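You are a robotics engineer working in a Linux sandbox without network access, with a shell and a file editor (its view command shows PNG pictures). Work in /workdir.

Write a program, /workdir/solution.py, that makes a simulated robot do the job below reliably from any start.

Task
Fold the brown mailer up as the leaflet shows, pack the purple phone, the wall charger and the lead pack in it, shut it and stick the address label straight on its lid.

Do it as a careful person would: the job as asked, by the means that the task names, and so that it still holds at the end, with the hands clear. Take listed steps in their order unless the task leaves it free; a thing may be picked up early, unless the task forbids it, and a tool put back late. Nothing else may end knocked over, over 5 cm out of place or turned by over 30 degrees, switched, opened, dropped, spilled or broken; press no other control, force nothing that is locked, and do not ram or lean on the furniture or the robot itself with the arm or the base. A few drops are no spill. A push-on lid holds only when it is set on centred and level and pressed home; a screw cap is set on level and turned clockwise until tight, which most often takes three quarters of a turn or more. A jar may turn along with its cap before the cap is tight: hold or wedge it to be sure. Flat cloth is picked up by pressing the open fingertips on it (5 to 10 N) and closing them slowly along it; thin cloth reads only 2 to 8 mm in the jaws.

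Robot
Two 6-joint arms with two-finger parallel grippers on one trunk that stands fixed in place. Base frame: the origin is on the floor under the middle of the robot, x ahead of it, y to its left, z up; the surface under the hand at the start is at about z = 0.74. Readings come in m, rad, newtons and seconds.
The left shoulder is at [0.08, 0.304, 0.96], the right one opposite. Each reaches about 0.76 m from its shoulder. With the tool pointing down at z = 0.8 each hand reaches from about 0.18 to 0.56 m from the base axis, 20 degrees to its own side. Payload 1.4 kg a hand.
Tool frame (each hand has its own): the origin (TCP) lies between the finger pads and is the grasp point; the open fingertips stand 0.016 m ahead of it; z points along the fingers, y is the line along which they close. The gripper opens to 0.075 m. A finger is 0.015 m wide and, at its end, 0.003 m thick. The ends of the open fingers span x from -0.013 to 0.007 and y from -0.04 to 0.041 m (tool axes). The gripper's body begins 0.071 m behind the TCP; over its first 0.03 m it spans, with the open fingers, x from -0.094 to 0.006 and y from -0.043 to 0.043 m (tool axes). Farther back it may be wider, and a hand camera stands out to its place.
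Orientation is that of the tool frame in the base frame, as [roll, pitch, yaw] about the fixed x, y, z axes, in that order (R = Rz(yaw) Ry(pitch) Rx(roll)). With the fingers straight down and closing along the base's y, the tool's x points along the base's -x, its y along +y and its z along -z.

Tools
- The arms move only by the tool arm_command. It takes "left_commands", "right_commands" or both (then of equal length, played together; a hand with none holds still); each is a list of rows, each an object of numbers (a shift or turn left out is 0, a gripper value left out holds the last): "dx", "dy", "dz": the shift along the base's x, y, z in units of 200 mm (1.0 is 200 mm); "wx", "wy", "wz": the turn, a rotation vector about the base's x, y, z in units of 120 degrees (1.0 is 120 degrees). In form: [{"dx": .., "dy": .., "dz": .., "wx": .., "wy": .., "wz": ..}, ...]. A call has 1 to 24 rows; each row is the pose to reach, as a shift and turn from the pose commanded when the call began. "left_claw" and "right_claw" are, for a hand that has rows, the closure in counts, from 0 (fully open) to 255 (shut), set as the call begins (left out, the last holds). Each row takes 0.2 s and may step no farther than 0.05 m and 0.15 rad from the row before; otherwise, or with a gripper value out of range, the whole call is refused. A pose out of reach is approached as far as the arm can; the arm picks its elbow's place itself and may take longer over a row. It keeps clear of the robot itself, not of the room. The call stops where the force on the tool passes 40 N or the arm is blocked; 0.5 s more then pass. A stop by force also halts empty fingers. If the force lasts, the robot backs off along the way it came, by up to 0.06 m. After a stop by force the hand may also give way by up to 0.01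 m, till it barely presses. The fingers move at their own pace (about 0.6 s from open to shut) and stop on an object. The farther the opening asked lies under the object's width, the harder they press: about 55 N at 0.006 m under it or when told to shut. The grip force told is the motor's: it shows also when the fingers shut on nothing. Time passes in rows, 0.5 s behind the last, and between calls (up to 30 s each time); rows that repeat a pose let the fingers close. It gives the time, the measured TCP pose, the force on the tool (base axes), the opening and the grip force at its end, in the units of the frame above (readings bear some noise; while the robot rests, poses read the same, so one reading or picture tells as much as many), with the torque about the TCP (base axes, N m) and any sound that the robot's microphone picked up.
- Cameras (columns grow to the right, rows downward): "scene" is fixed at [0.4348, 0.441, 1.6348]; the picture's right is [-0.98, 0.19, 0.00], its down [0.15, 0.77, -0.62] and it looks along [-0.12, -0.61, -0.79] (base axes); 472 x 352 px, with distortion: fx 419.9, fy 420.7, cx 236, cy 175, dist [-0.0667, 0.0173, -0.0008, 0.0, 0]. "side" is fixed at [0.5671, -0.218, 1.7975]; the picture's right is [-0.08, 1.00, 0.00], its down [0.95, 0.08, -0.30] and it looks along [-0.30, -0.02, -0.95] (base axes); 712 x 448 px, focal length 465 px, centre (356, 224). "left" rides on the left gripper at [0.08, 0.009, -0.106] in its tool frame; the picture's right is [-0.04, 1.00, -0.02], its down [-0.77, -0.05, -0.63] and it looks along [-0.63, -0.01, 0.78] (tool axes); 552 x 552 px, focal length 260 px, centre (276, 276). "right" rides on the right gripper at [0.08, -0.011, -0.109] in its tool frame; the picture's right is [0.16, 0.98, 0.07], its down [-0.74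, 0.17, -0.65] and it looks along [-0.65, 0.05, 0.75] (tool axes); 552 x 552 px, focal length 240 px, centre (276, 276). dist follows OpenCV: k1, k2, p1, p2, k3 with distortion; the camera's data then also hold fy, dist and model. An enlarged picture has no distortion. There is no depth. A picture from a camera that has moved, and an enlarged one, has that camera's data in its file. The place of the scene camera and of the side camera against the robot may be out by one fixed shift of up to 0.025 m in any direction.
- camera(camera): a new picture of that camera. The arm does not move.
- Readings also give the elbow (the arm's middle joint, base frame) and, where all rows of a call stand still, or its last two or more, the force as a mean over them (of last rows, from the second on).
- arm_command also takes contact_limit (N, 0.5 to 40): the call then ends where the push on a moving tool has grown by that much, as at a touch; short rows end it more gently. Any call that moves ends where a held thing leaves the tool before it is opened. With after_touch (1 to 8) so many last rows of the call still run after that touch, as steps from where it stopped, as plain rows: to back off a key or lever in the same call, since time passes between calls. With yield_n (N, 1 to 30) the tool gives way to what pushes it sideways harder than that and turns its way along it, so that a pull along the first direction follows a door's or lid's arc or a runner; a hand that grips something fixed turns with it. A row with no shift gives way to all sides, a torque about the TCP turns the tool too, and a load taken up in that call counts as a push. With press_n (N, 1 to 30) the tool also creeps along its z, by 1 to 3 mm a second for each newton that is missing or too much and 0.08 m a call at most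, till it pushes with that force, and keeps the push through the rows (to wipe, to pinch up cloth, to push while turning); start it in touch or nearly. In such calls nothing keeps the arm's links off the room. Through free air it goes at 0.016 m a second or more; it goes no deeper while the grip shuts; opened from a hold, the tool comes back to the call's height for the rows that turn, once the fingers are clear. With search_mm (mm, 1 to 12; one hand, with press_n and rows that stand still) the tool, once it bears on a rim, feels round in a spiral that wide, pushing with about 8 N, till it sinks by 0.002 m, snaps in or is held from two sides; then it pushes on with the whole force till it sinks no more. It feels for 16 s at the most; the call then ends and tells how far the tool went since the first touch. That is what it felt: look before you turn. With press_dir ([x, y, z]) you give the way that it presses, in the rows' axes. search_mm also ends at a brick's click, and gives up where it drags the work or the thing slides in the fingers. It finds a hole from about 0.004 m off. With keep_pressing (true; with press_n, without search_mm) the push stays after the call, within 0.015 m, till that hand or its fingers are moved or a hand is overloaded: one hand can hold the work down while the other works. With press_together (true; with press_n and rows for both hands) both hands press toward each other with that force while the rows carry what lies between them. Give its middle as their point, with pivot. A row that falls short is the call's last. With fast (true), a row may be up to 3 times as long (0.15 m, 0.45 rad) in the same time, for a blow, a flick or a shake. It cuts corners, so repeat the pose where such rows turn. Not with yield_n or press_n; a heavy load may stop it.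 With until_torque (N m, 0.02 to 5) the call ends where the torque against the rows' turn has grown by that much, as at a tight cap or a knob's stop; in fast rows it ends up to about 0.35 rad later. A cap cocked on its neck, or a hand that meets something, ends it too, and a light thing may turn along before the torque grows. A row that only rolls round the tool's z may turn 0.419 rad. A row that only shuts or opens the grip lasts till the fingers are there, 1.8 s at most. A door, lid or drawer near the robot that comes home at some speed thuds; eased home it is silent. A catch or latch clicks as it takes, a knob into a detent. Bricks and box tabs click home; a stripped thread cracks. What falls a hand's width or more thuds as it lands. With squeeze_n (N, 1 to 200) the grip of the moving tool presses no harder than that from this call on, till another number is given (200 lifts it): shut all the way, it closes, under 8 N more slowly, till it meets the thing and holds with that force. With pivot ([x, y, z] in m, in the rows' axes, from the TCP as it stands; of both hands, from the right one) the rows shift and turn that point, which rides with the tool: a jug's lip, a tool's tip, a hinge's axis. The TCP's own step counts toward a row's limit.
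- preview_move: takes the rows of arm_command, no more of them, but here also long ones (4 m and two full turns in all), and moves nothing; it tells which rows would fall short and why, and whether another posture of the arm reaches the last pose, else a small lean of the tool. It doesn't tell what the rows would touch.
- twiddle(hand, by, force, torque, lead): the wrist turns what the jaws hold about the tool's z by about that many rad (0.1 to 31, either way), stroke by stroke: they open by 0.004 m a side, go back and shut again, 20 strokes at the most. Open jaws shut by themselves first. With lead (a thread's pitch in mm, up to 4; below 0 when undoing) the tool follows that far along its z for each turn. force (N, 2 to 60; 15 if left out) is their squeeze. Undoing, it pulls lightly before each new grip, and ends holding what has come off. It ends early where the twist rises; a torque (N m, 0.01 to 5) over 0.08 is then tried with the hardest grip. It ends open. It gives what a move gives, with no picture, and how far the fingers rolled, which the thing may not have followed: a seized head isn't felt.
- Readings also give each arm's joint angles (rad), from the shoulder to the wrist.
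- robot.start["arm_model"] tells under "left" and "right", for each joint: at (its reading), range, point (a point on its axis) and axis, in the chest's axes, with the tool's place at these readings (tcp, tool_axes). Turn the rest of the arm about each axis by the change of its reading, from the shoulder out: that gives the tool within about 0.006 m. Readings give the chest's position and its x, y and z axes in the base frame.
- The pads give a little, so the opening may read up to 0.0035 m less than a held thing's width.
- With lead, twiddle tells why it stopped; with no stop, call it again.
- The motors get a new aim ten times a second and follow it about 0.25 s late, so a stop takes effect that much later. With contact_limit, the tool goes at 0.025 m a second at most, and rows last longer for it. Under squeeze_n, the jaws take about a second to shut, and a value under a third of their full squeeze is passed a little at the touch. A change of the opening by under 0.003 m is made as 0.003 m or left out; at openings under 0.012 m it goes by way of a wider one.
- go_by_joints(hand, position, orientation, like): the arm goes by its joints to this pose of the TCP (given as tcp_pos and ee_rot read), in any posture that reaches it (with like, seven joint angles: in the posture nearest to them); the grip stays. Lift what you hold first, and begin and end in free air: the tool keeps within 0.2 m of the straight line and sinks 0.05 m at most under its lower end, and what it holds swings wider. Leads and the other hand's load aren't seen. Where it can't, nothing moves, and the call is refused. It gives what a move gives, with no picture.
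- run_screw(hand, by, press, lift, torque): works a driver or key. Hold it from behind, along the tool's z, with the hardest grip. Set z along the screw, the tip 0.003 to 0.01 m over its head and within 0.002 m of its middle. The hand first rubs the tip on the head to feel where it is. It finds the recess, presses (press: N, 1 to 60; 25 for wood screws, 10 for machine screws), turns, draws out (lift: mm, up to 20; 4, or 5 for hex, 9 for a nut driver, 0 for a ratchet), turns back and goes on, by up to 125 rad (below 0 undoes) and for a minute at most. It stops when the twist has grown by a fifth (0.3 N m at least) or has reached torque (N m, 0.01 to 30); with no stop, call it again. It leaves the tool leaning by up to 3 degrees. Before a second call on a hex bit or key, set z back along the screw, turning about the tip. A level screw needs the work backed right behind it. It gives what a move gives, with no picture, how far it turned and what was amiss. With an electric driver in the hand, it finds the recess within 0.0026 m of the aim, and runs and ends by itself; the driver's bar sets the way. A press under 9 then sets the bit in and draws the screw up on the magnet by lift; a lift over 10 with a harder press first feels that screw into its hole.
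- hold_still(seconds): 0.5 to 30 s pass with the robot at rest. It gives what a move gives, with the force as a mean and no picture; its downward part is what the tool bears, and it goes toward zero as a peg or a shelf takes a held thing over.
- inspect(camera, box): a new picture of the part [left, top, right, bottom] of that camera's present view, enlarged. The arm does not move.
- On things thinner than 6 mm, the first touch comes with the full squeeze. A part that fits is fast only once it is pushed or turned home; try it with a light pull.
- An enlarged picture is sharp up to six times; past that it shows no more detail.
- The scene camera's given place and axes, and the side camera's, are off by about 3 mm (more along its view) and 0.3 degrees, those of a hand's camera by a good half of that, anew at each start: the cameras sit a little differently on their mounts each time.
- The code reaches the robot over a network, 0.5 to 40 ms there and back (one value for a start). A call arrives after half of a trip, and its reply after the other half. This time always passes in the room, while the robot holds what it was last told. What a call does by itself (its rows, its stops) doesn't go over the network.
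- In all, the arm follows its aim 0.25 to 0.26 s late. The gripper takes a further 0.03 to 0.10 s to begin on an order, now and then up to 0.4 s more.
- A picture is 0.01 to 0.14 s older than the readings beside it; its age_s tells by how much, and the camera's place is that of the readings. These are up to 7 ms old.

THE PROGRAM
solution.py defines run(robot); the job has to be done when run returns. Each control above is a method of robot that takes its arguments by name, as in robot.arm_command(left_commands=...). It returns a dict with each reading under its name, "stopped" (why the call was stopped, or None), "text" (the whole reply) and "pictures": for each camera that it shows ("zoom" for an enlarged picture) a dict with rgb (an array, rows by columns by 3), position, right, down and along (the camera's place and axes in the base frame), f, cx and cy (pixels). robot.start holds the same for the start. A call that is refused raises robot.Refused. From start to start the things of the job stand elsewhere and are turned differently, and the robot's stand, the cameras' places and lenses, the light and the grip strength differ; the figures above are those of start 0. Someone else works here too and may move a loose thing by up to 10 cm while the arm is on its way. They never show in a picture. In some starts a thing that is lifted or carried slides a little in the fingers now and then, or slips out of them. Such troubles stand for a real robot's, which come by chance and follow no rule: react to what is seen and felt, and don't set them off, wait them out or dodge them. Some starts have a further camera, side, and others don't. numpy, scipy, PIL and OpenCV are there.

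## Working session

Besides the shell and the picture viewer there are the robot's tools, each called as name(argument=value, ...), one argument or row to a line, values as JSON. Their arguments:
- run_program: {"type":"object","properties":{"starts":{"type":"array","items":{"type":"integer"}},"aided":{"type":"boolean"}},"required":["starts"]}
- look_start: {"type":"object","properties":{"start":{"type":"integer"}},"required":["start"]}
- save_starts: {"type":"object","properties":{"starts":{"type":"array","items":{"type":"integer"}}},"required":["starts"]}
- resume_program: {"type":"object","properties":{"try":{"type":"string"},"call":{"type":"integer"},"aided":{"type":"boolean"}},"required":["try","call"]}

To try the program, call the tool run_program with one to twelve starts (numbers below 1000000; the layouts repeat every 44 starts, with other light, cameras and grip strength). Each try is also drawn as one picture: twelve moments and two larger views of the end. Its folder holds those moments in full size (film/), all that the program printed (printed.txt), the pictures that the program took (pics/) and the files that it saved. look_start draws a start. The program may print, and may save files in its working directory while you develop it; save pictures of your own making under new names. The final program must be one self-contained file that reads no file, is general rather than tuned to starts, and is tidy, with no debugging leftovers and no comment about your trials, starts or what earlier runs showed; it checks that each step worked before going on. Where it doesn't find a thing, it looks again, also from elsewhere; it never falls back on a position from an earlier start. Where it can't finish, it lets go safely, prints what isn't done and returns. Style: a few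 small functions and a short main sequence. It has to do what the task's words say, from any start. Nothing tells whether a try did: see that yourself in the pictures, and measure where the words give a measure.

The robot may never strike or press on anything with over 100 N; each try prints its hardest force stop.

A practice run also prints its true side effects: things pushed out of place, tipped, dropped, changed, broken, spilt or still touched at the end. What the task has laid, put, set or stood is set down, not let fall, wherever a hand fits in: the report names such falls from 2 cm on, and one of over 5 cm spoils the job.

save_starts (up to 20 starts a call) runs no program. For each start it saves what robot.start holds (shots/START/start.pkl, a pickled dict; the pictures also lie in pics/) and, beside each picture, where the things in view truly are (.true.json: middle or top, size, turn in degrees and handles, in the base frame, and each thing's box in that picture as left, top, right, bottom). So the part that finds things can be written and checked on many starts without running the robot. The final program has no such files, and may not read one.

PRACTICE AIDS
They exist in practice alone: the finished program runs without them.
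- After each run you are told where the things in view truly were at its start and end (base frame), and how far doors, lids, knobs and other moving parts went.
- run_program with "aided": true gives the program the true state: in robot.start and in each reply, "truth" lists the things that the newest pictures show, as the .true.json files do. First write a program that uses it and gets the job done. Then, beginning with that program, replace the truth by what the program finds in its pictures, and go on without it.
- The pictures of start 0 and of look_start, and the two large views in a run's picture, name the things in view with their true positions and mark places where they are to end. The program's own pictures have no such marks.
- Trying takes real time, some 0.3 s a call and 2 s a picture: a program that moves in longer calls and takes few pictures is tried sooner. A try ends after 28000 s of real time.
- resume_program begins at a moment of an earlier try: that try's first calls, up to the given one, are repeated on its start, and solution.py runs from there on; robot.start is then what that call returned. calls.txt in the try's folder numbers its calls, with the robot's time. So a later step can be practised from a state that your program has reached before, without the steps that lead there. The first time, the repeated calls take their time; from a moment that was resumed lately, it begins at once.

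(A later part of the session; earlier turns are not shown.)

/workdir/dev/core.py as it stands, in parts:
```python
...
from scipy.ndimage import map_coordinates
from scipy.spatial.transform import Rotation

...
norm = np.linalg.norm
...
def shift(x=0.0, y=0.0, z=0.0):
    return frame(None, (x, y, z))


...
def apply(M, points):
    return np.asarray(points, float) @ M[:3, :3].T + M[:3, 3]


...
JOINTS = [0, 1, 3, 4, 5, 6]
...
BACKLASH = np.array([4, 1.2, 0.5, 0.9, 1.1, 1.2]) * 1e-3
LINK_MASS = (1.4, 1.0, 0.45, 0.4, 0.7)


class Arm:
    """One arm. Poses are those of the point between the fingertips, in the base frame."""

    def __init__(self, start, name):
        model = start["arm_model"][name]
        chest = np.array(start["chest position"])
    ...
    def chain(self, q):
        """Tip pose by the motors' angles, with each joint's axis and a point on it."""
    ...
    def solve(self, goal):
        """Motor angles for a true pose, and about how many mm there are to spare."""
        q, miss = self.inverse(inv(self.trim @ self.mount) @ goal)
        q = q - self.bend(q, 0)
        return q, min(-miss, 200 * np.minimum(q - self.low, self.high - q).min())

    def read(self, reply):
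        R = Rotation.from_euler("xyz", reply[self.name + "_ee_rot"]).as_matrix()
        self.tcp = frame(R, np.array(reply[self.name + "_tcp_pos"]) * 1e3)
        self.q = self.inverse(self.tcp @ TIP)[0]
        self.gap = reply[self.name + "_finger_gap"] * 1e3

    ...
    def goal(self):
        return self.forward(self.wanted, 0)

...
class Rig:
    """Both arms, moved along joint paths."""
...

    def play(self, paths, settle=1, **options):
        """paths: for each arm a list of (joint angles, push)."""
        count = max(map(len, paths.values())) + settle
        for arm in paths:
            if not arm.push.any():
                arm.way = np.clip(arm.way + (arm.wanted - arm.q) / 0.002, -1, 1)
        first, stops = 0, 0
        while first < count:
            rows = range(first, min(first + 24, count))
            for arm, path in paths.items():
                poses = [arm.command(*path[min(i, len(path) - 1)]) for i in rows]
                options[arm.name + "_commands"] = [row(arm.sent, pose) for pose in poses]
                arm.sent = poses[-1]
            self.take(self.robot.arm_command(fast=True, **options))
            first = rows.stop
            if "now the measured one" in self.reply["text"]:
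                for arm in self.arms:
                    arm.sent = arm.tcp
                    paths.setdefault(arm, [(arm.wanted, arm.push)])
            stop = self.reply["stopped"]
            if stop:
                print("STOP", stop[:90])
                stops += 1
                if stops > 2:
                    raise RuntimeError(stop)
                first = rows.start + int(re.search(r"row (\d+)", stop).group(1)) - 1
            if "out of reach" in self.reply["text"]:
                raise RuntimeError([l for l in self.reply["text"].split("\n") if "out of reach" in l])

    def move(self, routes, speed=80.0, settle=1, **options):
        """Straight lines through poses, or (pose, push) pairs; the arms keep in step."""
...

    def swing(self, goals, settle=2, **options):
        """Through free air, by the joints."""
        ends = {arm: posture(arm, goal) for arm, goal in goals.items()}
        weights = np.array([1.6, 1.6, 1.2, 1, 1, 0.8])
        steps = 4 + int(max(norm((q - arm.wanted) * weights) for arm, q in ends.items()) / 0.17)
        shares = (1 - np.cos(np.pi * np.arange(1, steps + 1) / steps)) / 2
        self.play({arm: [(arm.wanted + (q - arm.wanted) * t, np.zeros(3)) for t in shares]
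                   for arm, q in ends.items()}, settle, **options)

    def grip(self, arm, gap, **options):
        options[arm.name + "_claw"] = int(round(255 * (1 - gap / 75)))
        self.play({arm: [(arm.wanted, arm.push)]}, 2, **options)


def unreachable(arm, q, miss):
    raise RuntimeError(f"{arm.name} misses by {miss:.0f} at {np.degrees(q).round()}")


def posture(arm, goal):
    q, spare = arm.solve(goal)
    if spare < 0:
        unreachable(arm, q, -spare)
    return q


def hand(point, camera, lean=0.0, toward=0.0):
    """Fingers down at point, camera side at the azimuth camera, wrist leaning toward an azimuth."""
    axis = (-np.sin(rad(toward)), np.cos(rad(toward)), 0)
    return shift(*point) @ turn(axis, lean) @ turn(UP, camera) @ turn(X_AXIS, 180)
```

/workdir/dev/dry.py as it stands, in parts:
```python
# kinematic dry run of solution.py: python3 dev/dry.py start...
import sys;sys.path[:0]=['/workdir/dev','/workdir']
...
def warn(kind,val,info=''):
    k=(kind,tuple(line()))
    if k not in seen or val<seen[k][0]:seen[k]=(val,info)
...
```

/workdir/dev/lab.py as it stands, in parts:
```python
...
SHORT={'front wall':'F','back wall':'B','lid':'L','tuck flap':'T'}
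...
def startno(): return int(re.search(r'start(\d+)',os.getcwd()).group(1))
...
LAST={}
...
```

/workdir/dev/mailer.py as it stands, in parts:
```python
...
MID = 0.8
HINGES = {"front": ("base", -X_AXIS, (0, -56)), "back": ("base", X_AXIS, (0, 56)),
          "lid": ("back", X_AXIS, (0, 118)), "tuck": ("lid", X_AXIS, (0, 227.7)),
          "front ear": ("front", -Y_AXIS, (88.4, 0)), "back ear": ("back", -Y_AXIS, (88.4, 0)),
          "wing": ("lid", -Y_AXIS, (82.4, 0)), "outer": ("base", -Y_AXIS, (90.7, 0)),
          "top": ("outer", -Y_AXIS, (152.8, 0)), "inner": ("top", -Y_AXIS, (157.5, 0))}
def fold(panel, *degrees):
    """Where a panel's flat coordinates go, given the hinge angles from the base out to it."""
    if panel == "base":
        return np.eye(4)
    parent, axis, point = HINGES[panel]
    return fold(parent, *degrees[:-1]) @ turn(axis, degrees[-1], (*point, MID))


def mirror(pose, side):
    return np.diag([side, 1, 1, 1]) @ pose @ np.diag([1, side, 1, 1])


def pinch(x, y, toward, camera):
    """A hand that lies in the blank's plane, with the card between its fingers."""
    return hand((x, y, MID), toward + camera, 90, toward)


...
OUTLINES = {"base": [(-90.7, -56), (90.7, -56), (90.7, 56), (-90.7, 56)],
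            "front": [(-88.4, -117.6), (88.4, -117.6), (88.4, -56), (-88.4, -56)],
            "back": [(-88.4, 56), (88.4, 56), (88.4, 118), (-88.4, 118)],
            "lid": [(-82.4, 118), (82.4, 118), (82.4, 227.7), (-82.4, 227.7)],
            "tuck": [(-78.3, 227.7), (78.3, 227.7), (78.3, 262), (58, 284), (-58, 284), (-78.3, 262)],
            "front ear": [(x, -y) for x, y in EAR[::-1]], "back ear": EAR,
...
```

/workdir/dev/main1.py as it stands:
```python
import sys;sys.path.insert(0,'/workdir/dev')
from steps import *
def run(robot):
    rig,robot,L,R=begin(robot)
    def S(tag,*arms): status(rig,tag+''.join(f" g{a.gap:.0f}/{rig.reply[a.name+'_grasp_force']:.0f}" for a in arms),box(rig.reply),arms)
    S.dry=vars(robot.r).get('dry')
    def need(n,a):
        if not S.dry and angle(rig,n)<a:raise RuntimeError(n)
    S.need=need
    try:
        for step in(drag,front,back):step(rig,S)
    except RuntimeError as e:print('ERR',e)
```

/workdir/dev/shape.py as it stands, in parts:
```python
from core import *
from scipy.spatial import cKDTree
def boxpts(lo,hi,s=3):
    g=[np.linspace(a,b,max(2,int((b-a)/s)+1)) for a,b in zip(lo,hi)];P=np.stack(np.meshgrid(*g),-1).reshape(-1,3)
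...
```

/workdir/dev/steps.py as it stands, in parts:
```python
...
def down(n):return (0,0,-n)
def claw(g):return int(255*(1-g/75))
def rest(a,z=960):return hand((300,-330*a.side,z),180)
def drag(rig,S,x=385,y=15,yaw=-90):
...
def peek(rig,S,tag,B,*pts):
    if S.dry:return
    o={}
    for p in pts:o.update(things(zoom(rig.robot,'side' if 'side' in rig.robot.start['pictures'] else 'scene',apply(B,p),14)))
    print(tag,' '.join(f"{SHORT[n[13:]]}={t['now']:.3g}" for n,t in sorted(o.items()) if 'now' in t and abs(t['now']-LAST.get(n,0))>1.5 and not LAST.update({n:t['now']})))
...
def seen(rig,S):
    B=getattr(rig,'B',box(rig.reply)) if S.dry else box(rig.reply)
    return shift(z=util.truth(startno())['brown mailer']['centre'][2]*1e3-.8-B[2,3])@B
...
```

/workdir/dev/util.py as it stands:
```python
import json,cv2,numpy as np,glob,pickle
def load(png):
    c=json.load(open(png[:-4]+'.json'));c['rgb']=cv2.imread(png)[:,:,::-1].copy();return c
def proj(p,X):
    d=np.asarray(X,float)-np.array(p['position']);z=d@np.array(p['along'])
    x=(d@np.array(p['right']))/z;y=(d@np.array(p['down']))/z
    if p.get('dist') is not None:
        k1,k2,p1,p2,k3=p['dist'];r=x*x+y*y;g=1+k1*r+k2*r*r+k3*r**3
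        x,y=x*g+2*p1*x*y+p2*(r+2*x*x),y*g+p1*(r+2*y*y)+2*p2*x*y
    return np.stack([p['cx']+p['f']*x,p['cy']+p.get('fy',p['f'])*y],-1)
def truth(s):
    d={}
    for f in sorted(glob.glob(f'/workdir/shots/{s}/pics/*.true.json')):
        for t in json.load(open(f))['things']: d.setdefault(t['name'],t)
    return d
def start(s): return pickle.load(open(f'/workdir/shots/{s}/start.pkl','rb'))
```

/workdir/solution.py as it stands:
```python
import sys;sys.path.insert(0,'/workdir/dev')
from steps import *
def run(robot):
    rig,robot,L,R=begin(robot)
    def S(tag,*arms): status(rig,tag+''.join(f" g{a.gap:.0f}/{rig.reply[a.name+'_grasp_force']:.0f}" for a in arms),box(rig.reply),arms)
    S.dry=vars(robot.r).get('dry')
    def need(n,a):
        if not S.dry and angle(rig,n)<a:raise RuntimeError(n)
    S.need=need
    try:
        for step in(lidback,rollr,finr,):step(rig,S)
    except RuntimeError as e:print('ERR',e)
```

```bash
cd /workdir && cat >> dev/steps.py <<'E'
def tuck(rig,S):
    L,R=rig.arms;B=seen(rig,S);P=lambda l,k,t:B@fold('tuck',87,l,k)@pinch(52,258,t,-90)
    rig.move({R:[shift(y=-70,z=60)@R.goal]},settle=0);rig.swing({R:P(-17,0,20)@shift(z=-50)},right_claw=claw(60));rig.move({R:[P(-17,0,20)]});rig.grip(R,0);S('pinch',R)
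    rig.move({R:[P(-20,40,18),P(-22,80,12),P(-22,120,5)]},settle=18);S('tuck',R,L)
    rig.move({R:[P(-20,90,8),P(-18,68,10)]});rig.grip(R,40);rig.move({R:[R.goal@shift(z=-70)]});rig.grip(L,30);rig.move({L:[L.pose,L.goal@shift(z=-70)]});rig.swing({L:rest(L),R:rest(R)});peek(rig,S,'',B,(0,80,150))
def pack(rig,S):
    L,R=rig.arms;B=seen(rig,S);z=1.6;T=util.truth(startno());T['wall charger'].update(centre=[.331,.231,.75],yaw=-91)
    for n,h in(('purple phone',15),('lead pack',16),('wall charger',16)):
        t=T[n];c=np.array(t['centre'])*1e3;c[2]=B[2,3]+4.5;yaw=t['yaw']+90*(h==15)
        l,G=next((l,hand(c,k,l,k)) for l in(0,10,20,30,38) for k in(yaw,yaw+180) if min(L.solve(shift(z=d)@hand(c,k,l,k))[1] for d in(0,30))>3)
        rig.swing({L:shift(z=30)@G},left_claw=0);rig.move({L:[G]});rig.grip(L,0);rig.move({L:[shift(z=30)@G,shift(-60,0,130)@G]});S('lift',L)
        P=B@hand((0,6,z+4.5),180,l,180);rig.swing({L:shift(z=90-z)@P});rig.move({L:[shift(z=6)@P,(P,down(2))]});S('put',L);rig.grip(L,L.gap+12);rig.move({L:[shift(z=100-z)@P,shift(y=120,z=110-z)@P]});z+=h
    rig.swing({L:rest(L)})
def wings(rig,S):
    L,R=rig.arms;B=seen(rig,S)
    P=lambda a,l,w,k,x=124,y=192:B@mirror(hand(apply(fold('wing',87,l,w),(x,y,-k)),-140,45,-10),a.side)
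    rig.swing({a:P(a,-17,0,25,175) for a in(L,R)},left_claw=252,right_claw=252)
    for W in(((-17,0,25),(-14,22,6),(-10,45,4)),((-5,70,3),(0,96,2)),((15,96,2),(30,96,2)),((45,96,2),(57,94,2))):
        rig.move({a:[(P(a,*w),B[:3,0]*-a.side*w[1]/30) for w in W] for a in(L,R)},speed=40,settle=2);S('wing',L,R)
    rig.move({a:[P(a,57,94,30)] for a in(L,R)});S('off');peek(rig,S,'',B,(0,0,110));S.need('lid',38)
def shut(rig,S):
    L,R=rig.arms;B=seen(rig,S);l0=LAST.get('brown mailer lid',52);V=B[:3,1]
    K=lambda v,z=50,u=-5:B@hand((u,v,z),-90,45,180)
    P=lambda l,t,k=2,u=5:B@hand(apply(fold('tuck',87,l,t),(u,266,-k)),-90,45,-25)
    rig.swing({L:K(90,90,-90),R:P(l0,65,35,90)});rig.move({L:[K(80),K(65)],R:[P(l0,65,25),P(l0,65,8)]});S('at',L,R)
    for l,t,f in((l0+2,80,3),(55,98,5),(57,112,7),(68,112,7)):rig.move({L:[(K(63),-V*f)],R:[(P(l,t),V*f)]},speed=30,settle=2);S('tuck',L,R)
    rig.move({L:[K(80),K(90,90,-90)],R:[P(68,112,25),shift(z=70)@P(68,112,25)]});S('off');peek(rig,S,'',B,(0,-30,90))
    D=lambda l,k:B@hand(apply(fold('lid',87,l),(5,210,-k)),-90,20,-25)
    rig.move({R:[D(60,15),D(75,2),(D(93,2),down(4))]},speed=40,settle=2);S('press',R)
    rig.move({R:[(D(93,2),down(12))]},settle=2);S('press',R);rig.move({R:[D(93,60)]});rig.swing({L:rest(L),R:rest(R)});peek(rig,S,'',B,(0,-30,70),(0,30,70))
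E
./steps tuck,pack,wings,shut 057_start4:134
```

```text
start 4 t 388.8
  REACH right (11, 142) -3 [ 19.  47. 130. -89.  25. -96.]
```

```bash
cd /workdir && sed -i 's/P(-22,120,5)/P(-24,118,2)/' dev/steps.py; ./steps tuck,pack,wings,shut 057_start4:134
```

```text
start 4 t 388.6
```

resume_program(
  try="057_start4",
  call=134,
  aided=true,
)

```text
start 4: the program ran to its end; ended at 364 s after 42 calls; force stops 0; side effects: owner lead pack broken; mailer front is still touched; mailer lid is still touched; mailer left dust is still touched; mailer right side is still touched; mailer left side is still touched; picture: runs/058_start4/film.png
truly, at the start (base frame, m): brown mailer middle [0.408, -0.012, 0.743], turned -110.0 degrees; purple phone middle [0.622, 0.203, 0.75], turned -127.0 degrees; brown mailer inside top [0.412, -0.013, 0.744], turned -110.0 degrees; wall charger middle [0.33, 0.228, 0.75], turned -94.0 degrees; lead pack middle [0.555, 0.292, 0.75], turned -172.0 degrees; address label middle [0.488, -0.35, 0.817], turned -110.0 degrees; blue phone plug middle [0.396, -0.473, 0.746], turned -95.0 degrees; blue usb plug middle [0.391, -0.528, 0.747], turned -95.0 degrees; blue lead middle [0.286, -0.491, 0.744]; black banana plug middle [0.388, -0.586, 0.748], turned -95.0 degrees; black lead middle [0.275, -0.604, 0.744]; black banana plug middle [0.383, -0.642, 0.748], turned -95.0 degrees; label feeder middle [0.526, -0.364, 0.78], turned -110.0 degrees; red banana plug middle [0.378, -0.701, 0.748], turned -95.0 degrees; brown mailer right inner wall middle [0.344, -0.189, 0.743], turned to 0.0 degrees (shut 90.0, open 0.0); brown mailer right wall top middle [0.355, -0.158, 0.743], turned to 0.0 degrees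 (shut 90.0, open 0.0)
truly, at the end (base frame, m): brown mailer middle [0.229, -0.075, 0.752], turned -90.0 degrees; purple phone middle [0.372, 0.091, 0.75], turned 173.0 degrees; brown mailer inside top [0.233, -0.075, 0.754], turned -90.0 degrees; wall charger middle [0.414, 0.103, 0.757], turned 83.0 degrees; lead pack middle [0.36, 0.092, 0.765], turned 88.0 degrees; address label middle [0.488, -0.35, 0.817], turned -110.0 degrees; brown mailer left lid wing middle [0.23, 0.031, 0.864], turned to 23.3 degrees (shut 90.0, open 0.0); brown mailer lid middle [0.238, -0.072, 0.87], turned to 19.5 degrees (shut 90.0, open 0.0); brown mailer right lid wing middle [0.237, -0.178, 0.873], turned to 0.9 degrees (shut 90.0, open 0.0); brown mailer left wall top middle [0.215, 0.015, 0.811], turned to 88.6 degrees (shut 90.0, open 0.0); brown mailer tuck flap middle [0.18, -0.071, 0.911], turned to 66.1 degrees (shut 90.0, open 0.0); brown mailer right wall top middle [0.215, -0.162, 0.814], turned to 87.9 degrees (shut 90.0, open 0.0); brown mailer back wall middle [0.276, -0.074, 0.795], turned to 91.2 degrees (shut 90.0, open 0.0); brown mailer right back ear middle [0.253, -0.163, 0.789], turned to 89.5 degrees (shut 90.0, open 0.0); brown mailer right inner wall middle [0.222, -0.16, 0.785], turned to 92.4 degrees (shut 90.0, open 0.0); brown mailer left outer wall middle [0.222, 0.017, 0.781], turned to 89.6 degrees (shut 90.0, open 0.0)
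truly, parts that move: brown mailer right inner wall turns from 90 (shut) to 0 (open) degrees: 0 at the start, 0 to 103.3 on the way, 92.4 at the end; brown mailer right wall top turns from 90 (shut) to 0 (open) degrees: 0 at the start, 0 to 103.4 on the way, 87.9 at the end; brown mailer left front ear turns from 90 (shut) to 0 (open) degrees: 89.5 at the start, 89.5 to 89.5 on the way, 89.5 at the end; brown mailer left wall top turns from 90 (shut) to 0 (open) degrees: 88.4 at the start, 88.4 to 88.6 on the way, 88.6 at the end; brown mailer left inner wall turns from 90 (shut) to 0 (open) degrees: 90.9 at the start, 90.7 to 90.9 on the way, 90.7 at the end; brown mailer right lid wing turns from 90 (shut) to 0 (open) degrees: -1.3 at the start, -1.3 to 0.9 on the way, 0.9 at the end; brown mailer left outer wall turns from 90 (shut) to 0 (open) degrees: 89.5 at the start, 89.5 to 89.6 on the way, 89.6 at the end; brown mailer front wall turns from 90 (shut) to 0 (open) degrees: 87.4 at the start, 86.9 to 89.4 on the way, 89.4 at the end
```

```bash
cd /workdir && ./last
```

```text
## /workdir/runs/058_start4
resumed 057_start4 134 0.15
#138 pinch g1/58: [388, 50, 743] -92 B=88.9 F=87.1 lbe=89.5 lfe=89.5 li=90.7 lo=89.5 lt=88.6 L=-18.5 |r [53. 107.3 200.1] f[-0.9 0.4 -0.1]
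#140 tuck g1/58 g2/58: [390, 50, 743] -91 L=-27.5 rt=87.9 T=117 |r [50.7 74.6 158.2] f[2.9 -2.2 3. ] |l [-58.1 -57.9 43.3] f[0. -0. -7.9]
 lw=-14.5 T=66.5
#151 lift g47/58: [375, 87, 743] -97 L=-16 |l [-140.7 169.1 130. ] f[0.1 -0.2 1.4]
#153 put g47/58: [263, 7, 743] -58 B=90.7 L=-11.5 rbe=89.5 ri=92.4 |l [-7.7 138.7 2.4] f[-0.2 0.6 0.7]
  ! heard: crack
#159 lift g39/47: [260, 5, 743] -58 rfe=89.5 |l [-119.2 353.2 131.2] f[-0. 0. 0.2]
#161 put g39/48: [253, -3, 743] -62 |l [-22.7 149.1 17.6] f[0. 0.7 -0.4]
#167 lift g33/58: [249, -8, 743] -67 |l [-212.8 113.1 132.3] f[-0.2 -0.5 -0.6]
#169 put g33/58: [245, -20, 743] -76 L=-14.9 |l [-67. 164.9 33.7] f[-0.4 -1.3 1.4]
#174 wing g0/40 g0/43: [243, -35, 749] -77 t6 lw=-2.5 L=-5.9 ro=89.6 |l [-128.3 57.6 139.1] f[2.4 -0.1 -2.1] |r [99.7 56.5 143.8] f[-2.6 2.7 -1.5]
#175 wing g0/40 g0/44: [230, -73, 753] -90 t14 lw=13.6 |l [-131.7 22.5 138.4] f[1.6 0.3 -1.6] |r [16.5 52.5 139.5] f[-2.3 1.6 -0.3]
#176 wing g0/40 g0/44: [229, -75, 752] -90 t13 lw=23.3 L=19.5 |l [-123.2 -4.2 115.9] f[3.2 0.2 -2.7] |r [21.7 20.7 110.8] f[-3. 1.3 -0.9]
ERR left misses by 2 at [ 41.  -2. 176. -36.  71. 112.]
```

```bash
cd /workdir
python3 - <<'E'
s=open('dev/core.py').read()
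s=s.replace("from scipy.spatial.transform","from scipy.spatial import cKDTree\nfrom scipy.spatial.transform")
s=s.replace('''LINK_MASS = (1.4, 1.0, 0.45, 0.4, 0.7)
''','''LINK_MASS = (1.4, 1.0, 0.45, 0.4, 0.7)
PACE = np.array([1.6, 1.6, 1.2, 1, 1, 0.8])
# The hand as balls: x, y, z, radius.
FINGER = np.array([(x, r - 2, -h, r) for h, r, xs in ((3, 4, [0]), (20, 6, [0, -20]), (40, 8, [0, -20, -38]),
                                                      (66, 11, [-3, -28, -55, -82])) for x in xs])
PALM = np.array([(x, y, -89, 13) for x in (-84, -56, -28, -2) for y in (-35, 0, 35)]
                + [(-44, 0, z, 31) for z in (-120, -150, -182)] + [(10, 0, -122, 9), (45, 0, -122, 9), (84, 0, -126, 20)])
''')
s=s.replace('''    def read(self, reply):''','''    def balls(self, q, gap):
        """Centres and radii of balls that fill the hand and the forearm."""
        M, _, p = self.chain(q + self.offsets)
        finger = FINGER + (0, gap / 2, 0, 0)
        parts = np.vstack([finger, finger * (1, -1, 1, 1), PALM])
        centres = np.vstack([apply(M, parts[:, :3]), p[4], np.linspace(p[3], p[2], 6)])
        return apply(self.trim @ self.mount, centres), np.r_[parts[:, 3], 42, 42, [32] * 5]

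    def read(self, reply):''')
i=s.index("    def swing(");j=s.index("    def grip(")
s=s[:i]+'''    def room(self, arm, gap):
        """A function that tells by how many mm a posture stays clear of everything."""
        things = cKDTree(self.obstacles())
        other = self.arms[arm is self.left]
        others, widths = other.balls(other.q, other.gap)

        def clearance(q):
            centres, radii = arm.balls(q, gap)
            beam = np.hypot(np.maximum(centres[:, 0] - 145, 0), np.maximum(np.abs(centres[:, 2] - 820) - 30, 0)) - 20
            arms = (norm(centres[:, None] - others, axis=2) - widths).min(1) - 15
            return (np.min([things.query(centres)[0], centres[:, 2] - self.table, beam, arms], 0) - radii).min()
        return clearance

    def swing(self, arm, goal, gap=None):
        """Through free air, by the joints and round whatever is in the way."""
        clearance = self.room(arm, max(arm.gap, gap or 0))
        start, end = arm.wanted, posture(arm, goal)
        ends = np.array([clearance(start), clearance(end)]) - 2

        def shortfall(path):
            needed = np.minimum((ends + 40 * norm((path[:, None] - (start, end)) * PACE, axis=2)).min(1), 30)
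            return max(need - clearance(q) for q, need in zip(path, needed))

        random, best = np.random.default_rng(0), (np.inf, None)
        for spread in np.linspace(0, 1, 120):
            bows = spread * (random.normal(0, 0.8, (2, 6)) / PACE + (0, -0.5, -0.3, 0, 0, 0))
            lack = shortfall(curve(start, end, bows, 0.07))
            if lack < best[0]:
                best = (lack, bows)
            if lack <= 0:
                break
        if best[0] > 0 or min(ends) < 0:
            tight(arm, best[0], ends)
        options = {} if gap is None else {arm.name + "_claw": claw(gap)}
        self.play({arm: [(q, np.zeros(3)) for q in curve(start, end, best[1], 0.17)]}, 2, **options)

'''+s[j:]
s=s.replace('''def unreachable(''','''def claw(gap):
    return int(round(255 * (1 - min(gap, 75) / 75)))


def curve(start, end, bows, step):
    """Joint angles along a smooth path that bows away from the straight one."""
    knots = np.linspace(start, end, 4) + np.vstack([np.zeros(6), bows, np.zeros(6)])
    count = 4 + int(norm(np.diff(knots, axis=0) * PACE, axis=1).sum() / step)
    t = (1 - np.cos(np.pi * np.arange(1, count + 1) / count)) / 2
    return np.array([(1 - t) ** 3, 3 * t * (1 - t) ** 2, 3 * t * t * (1 - t), t ** 3]).T @ knots


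def tight(arm, lack, ends):
    print("TIGHT", arm.name, round(lack), ends.round())


def unreachable(''')
s=s.replace('''            centres, radii = arm.balls(q, gap)
''','''            if (q < arm.low).any() or (q > arm.high).any():
                return -100
            centres, radii = arm.balls(q, gap)
''')
open('dev/core.py','w').write(s)
s=open('dev/mailer.py').read()
s+='''

def lineage(panel):
    return [] if panel == "base" else lineage(HINGES[panel][0]) + [panel]


def fill(outline, step=8.0):
    """Points spread over a convex outline."""
    corners = np.array(outline, np.float32)
    axes = [np.linspace(a, b, int((b - a) / step) + 2) for a, b in zip(corners.min(0), corners.max(0))]
    grid = np.stack(np.meshgrid(*axes), -1).reshape(-1, 2)
    return np.array([(x, y, MID) for x, y in np.vstack([grid, corners]) if cv2.pointPolygonTest(corners, (float(x), float(y)), True) > -1])
'''
open('dev/mailer.py','w').write(s)
import re
s=open('dev/steps.py').read()
s=s.replace("def claw(g):return int(255*(1-g/75))\n",'''FILLS={p:fill(o) for p,o in OUTLINES.items()}
TN={'front':'front wall','back':'back wall','lid':'lid','tuck':'tuck flap','wing':'%s lid wing','outer':'%s outer wall','top':'%s wall top','inner':'%s inner wall','front ear':'%s front ear','back ear':'%s back ear'}
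def cloud(rig,S):
    B=seen(rig,S)
    return np.vstack([apply(B@np.diag([s,1,1,1])@fold(p,*[LAST.get('brown mailer '+TN[c].replace('%s',n),0) for c in lineage(p)]),P) for p,P in FILLS.items() for s,n in((1,'right'),(-1,'left'))])
def believe(**k):
    for n,a in SHORT.items():
        v=k.get(a,k.get(a[1:]) if a[0] in'lr' else None)
        if v is not None:LAST['brown mailer '+n]=v
def go(rig,goals,**o):
    for a,g in goals.items():rig.swing(a,g,75*(1-o[a.name+'_claw']/255) if a.name+'_claw' in o else None)
''').replace("rig.swing({","go(rig,{")
s=s.replace("""settle=18);S('tuck',R,L)
""","""settle=18);S('tuck',R,L)
def tuck2(rig,S):
    L,R=rig.arms;B=seen(rig,S);P=lambda l,k,t:B@fold('tuck',87,l,k)@pinch(52,258,t,-90);believe(F=87,B=87,L=-17,T=66,o=90,t=90,i=90,fe=90,be=90)
""")
s=s.replace("rig.move({L:[G]});rig.grip(L,0);","rig.move({L:[G]});rig.grip(L,0,squeeze_n=9);rig.play({L:[(L.wanted,L.push)]},6);S('grip',L);")
s=s.replace("""z+=h
    go(rig,{L:rest(L)})""","""z+=h
    rig.grip(L,20,squeeze_n=200)""")
s=s.replace("S.need('lid',38)","S.need('lid',38);believe(w=90);S.dry and believe(L=52)")
open('dev/steps.py','w').write(s)
for f in('solution.py','dev/main1.py'):
    s=open(f).read();open(f,'w').write(s.replace("    S.need=need\n","    S.need=need;rig.obstacles=lambda:cloud(rig,S);rig.table=seen(rig,S)[2,3]\n"))
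s=open('dev/dry.py').read()
open('dev/dry.py','w').write(s.replace("def play(","core.tight=lambda a,l,e:warn('TIGHT '+a.name,-l,e.round())\ndef play(",1))
E
time ./steps tuck2,pack,wings,shut 058_start4:140
```

```text
start 4 t 415.0
real	0m4.481s
user	0m4.499s
sys	0m0.083s
```

resume_program(
  try="058_start4",
  call=140,
  aided=true,
)

```text
start 4: the program ran to its end; ended at 442 s after 64 calls; force stops 0; side effects: none; picture: runs/059_start4/film.png
truly, at the start (base frame, m): brown mailer middle [0.408, -0.012, 0.743], turned -110.0 degrees; purple phone middle [0.622, 0.203, 0.75], turned -127.0 degrees; brown mailer inside top [0.412, -0.013, 0.744], turned -110.0 degrees; wall charger middle [0.33, 0.228, 0.75], turned -94.0 degrees; lead pack middle [0.555, 0.292, 0.75], turned -172.0 degrees; address label middle [0.488, -0.35, 0.817], turned -110.0 degrees; blue phone plug middle [0.396, -0.473, 0.746], turned -95.0 degrees; blue usb plug middle [0.391, -0.528, 0.747], turned -95.0 degrees; blue lead middle [0.286, -0.491, 0.744]; black banana plug middle [0.388, -0.586, 0.748], turned -95.0 degrees; black lead middle [0.275, -0.604, 0.744]; black banana plug middle [0.383, -0.642, 0.748], turned -95.0 degrees; label feeder middle [0.526, -0.364, 0.78], turned -110.0 degrees; red banana plug middle [0.378, -0.701, 0.748], turned -95.0 degrees; brown mailer right inner wall middle [0.344, -0.189, 0.743], turned to 0.0 degrees (shut 90.0, open 0.0); brown mailer right wall top middle [0.355, -0.158, 0.743], turned to 0.0 degrees (shut 90.0, open 0.0)
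truly, at the end (base frame, m): brown mailer middle [0.313, 0.023, 0.743], turned -49.0 degrees; purple phone middle [0.312, 0.026, 0.752], turned -139.0 degrees; brown mailer inside top [0.316, 0.026, 0.744], turned -49.0 degrees; wall charger middle [0.314, 0.025, 0.783], turned 130.0 degrees; lead pack middle [0.313, 0.023, 0.767], turned 130.0 degrees; address label middle [0.488, -0.35, 0.817], turned -110.0 degrees; brown mailer left lid wing middle [0.257, 0.114, 0.848], turned to -16.1 degrees (shut 90.0, open 0.0); blue lead middle [0.286, -0.491, 0.744]; blue phone plug middle [0.396, -0.473, 0.746], turned -95.0 degrees; brown mailer left wall top middle [0.255, 0.09, 0.805], turned to 94.1 degrees (shut 90.0, open 0.0); label feeder middle [0.526, -0.364, 0.78], turned -110.0 degrees; brown mailer left outer wall middle [0.253, 0.092, 0.774], turned to 89.6 degrees (shut 90.0, open 0.0); brown mailer left inner wall middle [0.257, 0.088, 0.774], turned to 85.2 degrees (shut 90.0, open 0.0); blue usb plug middle [0.391, -0.528, 0.747], turned -95.0 degrees; brown mailer lid middle [0.324, 0.032, 0.842], turned to 46.5 degrees (shut 90.0, open 0.0); brown mailer right lid wing middle [0.393, -0.047, 0.843], turned to -2.2 degrees (shut 90.0, open 0.0)
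truly, parts that move: brown mailer right inner wall turns from 90 (shut) to 0 (open) degrees: 0 at the start, 0 to 92.5 on the way, 83.4 at the end; brown mailer right wall top turns from 90 (shut) to 0 (open) degrees: 0 at the start, 0 to 97 on the way, 96.9 at the end; brown mailer left front ear turns from 90 (shut) to 0 (open) degrees: 89.5 at the start, 89.5 to 89.5 on the way, 89.5 at the end; brown mailer left wall top turns from 90 (shut) to 0 (open) degrees: 88.6 at the start, 88.6 to 95 on the way, 94.1 at the end; brown mailer left inner wall turns from 90 (shut) to 0 (open) degrees: 90.7 at the start, 85.2 to 90.7 on the way, 85.2 at the end; brown mailer left outer wall turns from 90 (shut) to 0 (open) degrees: 89.5 at the start, 89.5 to 89.6 on the way, 89.6 at the end; brown mailer front wall turns from 90 (shut) to 0 (open) degrees: 87.1 at the start, 87.1 to 89.7 on the way, 89.7 at the end; brown mailer right outer wall turns from 90 (shut) to 0 (open) degrees: 89.6 at the start, 89.6 to 89.6 on the way, 89.6 at the end
```

```bash
cd /workdir && ./last
```

```text
## /workdir/runs/059_start4
resumed 058_start4 140 0.15
 F=89.7 lw=-14.5
#152 grip g48/7: [378, 88, 743] -96 B=89.1 |l [-140.4 230.3 1.4] f[0.1 0.4 -0.6]
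#153 lift g48/7: [378, 88, 743] -96 |l [-136.5 169.9 127.5] f[0.1 -0.2 1.3]
TIGHT left -2 [46. -8.]
#156 put g48/7: [378, 88, 743] -96 ri=92.4 |l [-3.4 -0. 3.7] f[0. 0.1 -0.1]
#162 grip g47/12: [378, 88, 743] -96 T=53.2 |l [-223.3 152.2 2.1] f[0. 0.3 -0.2]
#163 lift g47/12: [378, 88, 743] -96 |l [-216.2 93.7 132.8] f[-0. -0.1 1. ]
#166 put g47/12: [380, 87, 743] -95 rt=87.9 |l [-2.8 -0.5 18.7] f[0.3 0.2 -0.9]
#172 grip g34/9: [380, 87, 743] -95 |l [-140.4 -61.3 2.9] f[-0.2 -0.3 0.3]
#173 lift g34/10: [380, 87, 743] -95 T=60.2 |l [-136.6 -120.8 131.6] f[0. -0.6 -0.3]
#176 put g34/9: [380, 87, 743] -95 L=-21.9 |l [-0.4 0.9 35.4] f[-0.1 0.3 -2.8]
#183 wing g0/44 g0/42: [363, 82, 743] -92 lw=-8.2 L=-2.2 rw=2 T=66.9 |l [-116.4 72.4 141. ] f[0.8 0.6 -0.5] |r [109.8 63.4 153.1] f[-2.8 2. -0.3]
#184 wing g0/45 g0/43: [362, 82, 743] -91 L=13.9 |l [-77.8 42.1 142. ] f[0.5 0.2 -0.4] |r [69.9 35.1 158.1] f[-3.1 1.6 -0.9]
#185 wing g0/44 g0/43: [362, 82, 743] -91 lw=-11 L=40.4 |l [-78.5 9.9 118. ] f[1.9 0.5 -2.5] |r [67.7 1.4 126.5] f[-3. 1.7 -0.5]
#186 wing g0/44 g0/42: [362, 82, 743] -91 lw=-8.6 rw=-10.4 |l [-79.2 -2.7 88.9] f[2.9 0.7 -5. ] |r [68. -10.1 93.7] f[-4.2 1.9 -1.2]
#187 off: [359, 92, 743] -91 li=85.4 lw=-11.1 lt=95 ri=83.4 rt=97
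 
#191 at g0/44 g0/42: [342, 31, 743] -74 B=91 lw=-11 |l [-41.7 95.4 46.2] f[0.3 0.6 0.4] |r [-61.1 -14.3 159.1] f[-4. 2.6 -3.4]
#192 tuck g0/44 g0/42: [342, 31, 743] -74 |l [-45. 83.3 43.4] f[-0.2 -0.5 0.7] |r [-55.8 8.7 150.8] f[-3.8 2.5 -3.3]
#193 tuck g0/45 g0/42: [342, 31, 743] -74 |l [-51.4 63.9 42.1] f[0.1 0.2 0.2] |r [-51. 20.5 124.5] f[-5.2 3.8 -4.9]
#194 tuck g0/45 g0/42: [338, 30, 743] -72 rw=1.5 |l [-49.9 61.7 45.3] f[0.1 -0.2 -0.8] |r [-44.2 44.9 124.2] f[-6. 6.1 -6.9]
#195 tuck g0/44 g0/42: [341, 34, 743] -65 L=49 |l [-40.5 62. 45.7] f[0.5 -0. -1. ] |r [-35.5 41.3 104.1] f[-3.9 4.5 -4.1]
#196 off: [319, 31, 743] -53 L=40.8
 
#198 press g0/42: [319, 31, 743] -53 L=66.6 |r [-35.8 35.5 72.9] f[-1.4 1.2 -4.6]
#199 press g0/42: [319, 31, 743] -53 lw=-20 L=85.5 T=62.9 |r [-35.2 32.1 62.5] f[-0.8 0.7 -9.8]
 lw=-16.1 L=46.5 rw=-2.2
```

```bash
cd /workdir && ./py <<'E'
from lab import *
for v in pickle.load(open('runs/059_start4/state.pkl','rb')).values():
    if v[0] in(141,143,147,148,181,182,183,184,187,191):
        a=v[1][1];print(v[0],np.degrees(a['q']),np.degrees(a['wanted']-a['q']),np.degrees(np.array(v[2]['right_joint angles'])[JOINTS]-a['q']),np.degrees(a['aim']-a['wanted']))
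print(np.degrees([a['low'],a['high']]))
E
```

```text
141 [ 19.   25.8 127.5 -50.5  23.6 -60.8] [ 0.4  1.6 -0.2  0.   3.8 -1.1] [ 0.1 -0.   0.1 -0.2  0.   0.1] [-0.6 -1.2 -1.   1.1  0.4  0.6]
143 [  8.6  18.9 132.7 -41.7  17.9 -67.9] [ 0.4  1.6  0.2 -0.5 -0.3 -1.5] [-0.   0.1 -0.1 -0.1 -0.   0. ] [-0.6 -1.1  0.6  1.1 -0.7 -0.6]
147 [-6.9  3.9 99.4 77.5 88.6 -8.6] [ 0.3  0.2  1.7 -1.7 -0.1 -0.1] [ 0.1  0.   0.   0.  -0.   0. ] [-0.6 -1.  -1.   0.5  0.6  0.6]
181 [-7.   3.9 99.4 77.6 88.6 -8.7] [ 0.3  0.2  1.7 -1.8 -0.1 -0.1] [ 0.1  0.   0.  -0.  -0.   0.1] [-0.6 -1.  -1.   0.5  0.6  0.6]
182 [ 6.7 34.4 98.2 27.5 47.9 67.1] [-0.1  0.7  1.7 -2.5 -0.5  0.3] [-0.   0.  -0.   0.  -0.  -0.1] [ 0.6  1.  -1.  -0.8 -0.7  0.6]
183 [ 17.7  24.2 110.7  17.2  51.5  79.9] [-0.3  0.7  2.2 -3.   0.4  0.2] [-0.  -0.1  0.1 -0.1  0.1  0. ] [ 0.9 -1.3  0.6 -1.5  0.1  0.7]
184 [ 24.8  21.4 115.7   9.3  54.1  87.5] [-0.5  1.2  1.8 -1.5  1.4 -0.3] [ 0.  -0.  -0.  -0.1  0.   0. ] [ 1.3 -1.   0.4 -2.6 -0.5  0.9]
187 [ 23.6  22.9 134.9 -10.7  54.8  86.8] [ 0.3  2.3  1.1 -2.3  0.5  0. ] [-0.   0.  -0.1  0.1 -0.  -0. ] [-0.6 -1.1  0.5  0.9 -0.7 -0.6]
191 [ 47.3  13.7 117.6   5.4  77.2  51.1] [ 0.3  1.2  0.9 -2.4  0.   0.1] [-0.  -0.   0.1 -0.1  0.  -0. ] [-0.6  0.8  0.7 -1.1 -0.6 -0.6]
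[[-148.  -88.    2.  -88.    2. -118.]
 [ 173.  118.  175.   88.  178.  118.]]
```

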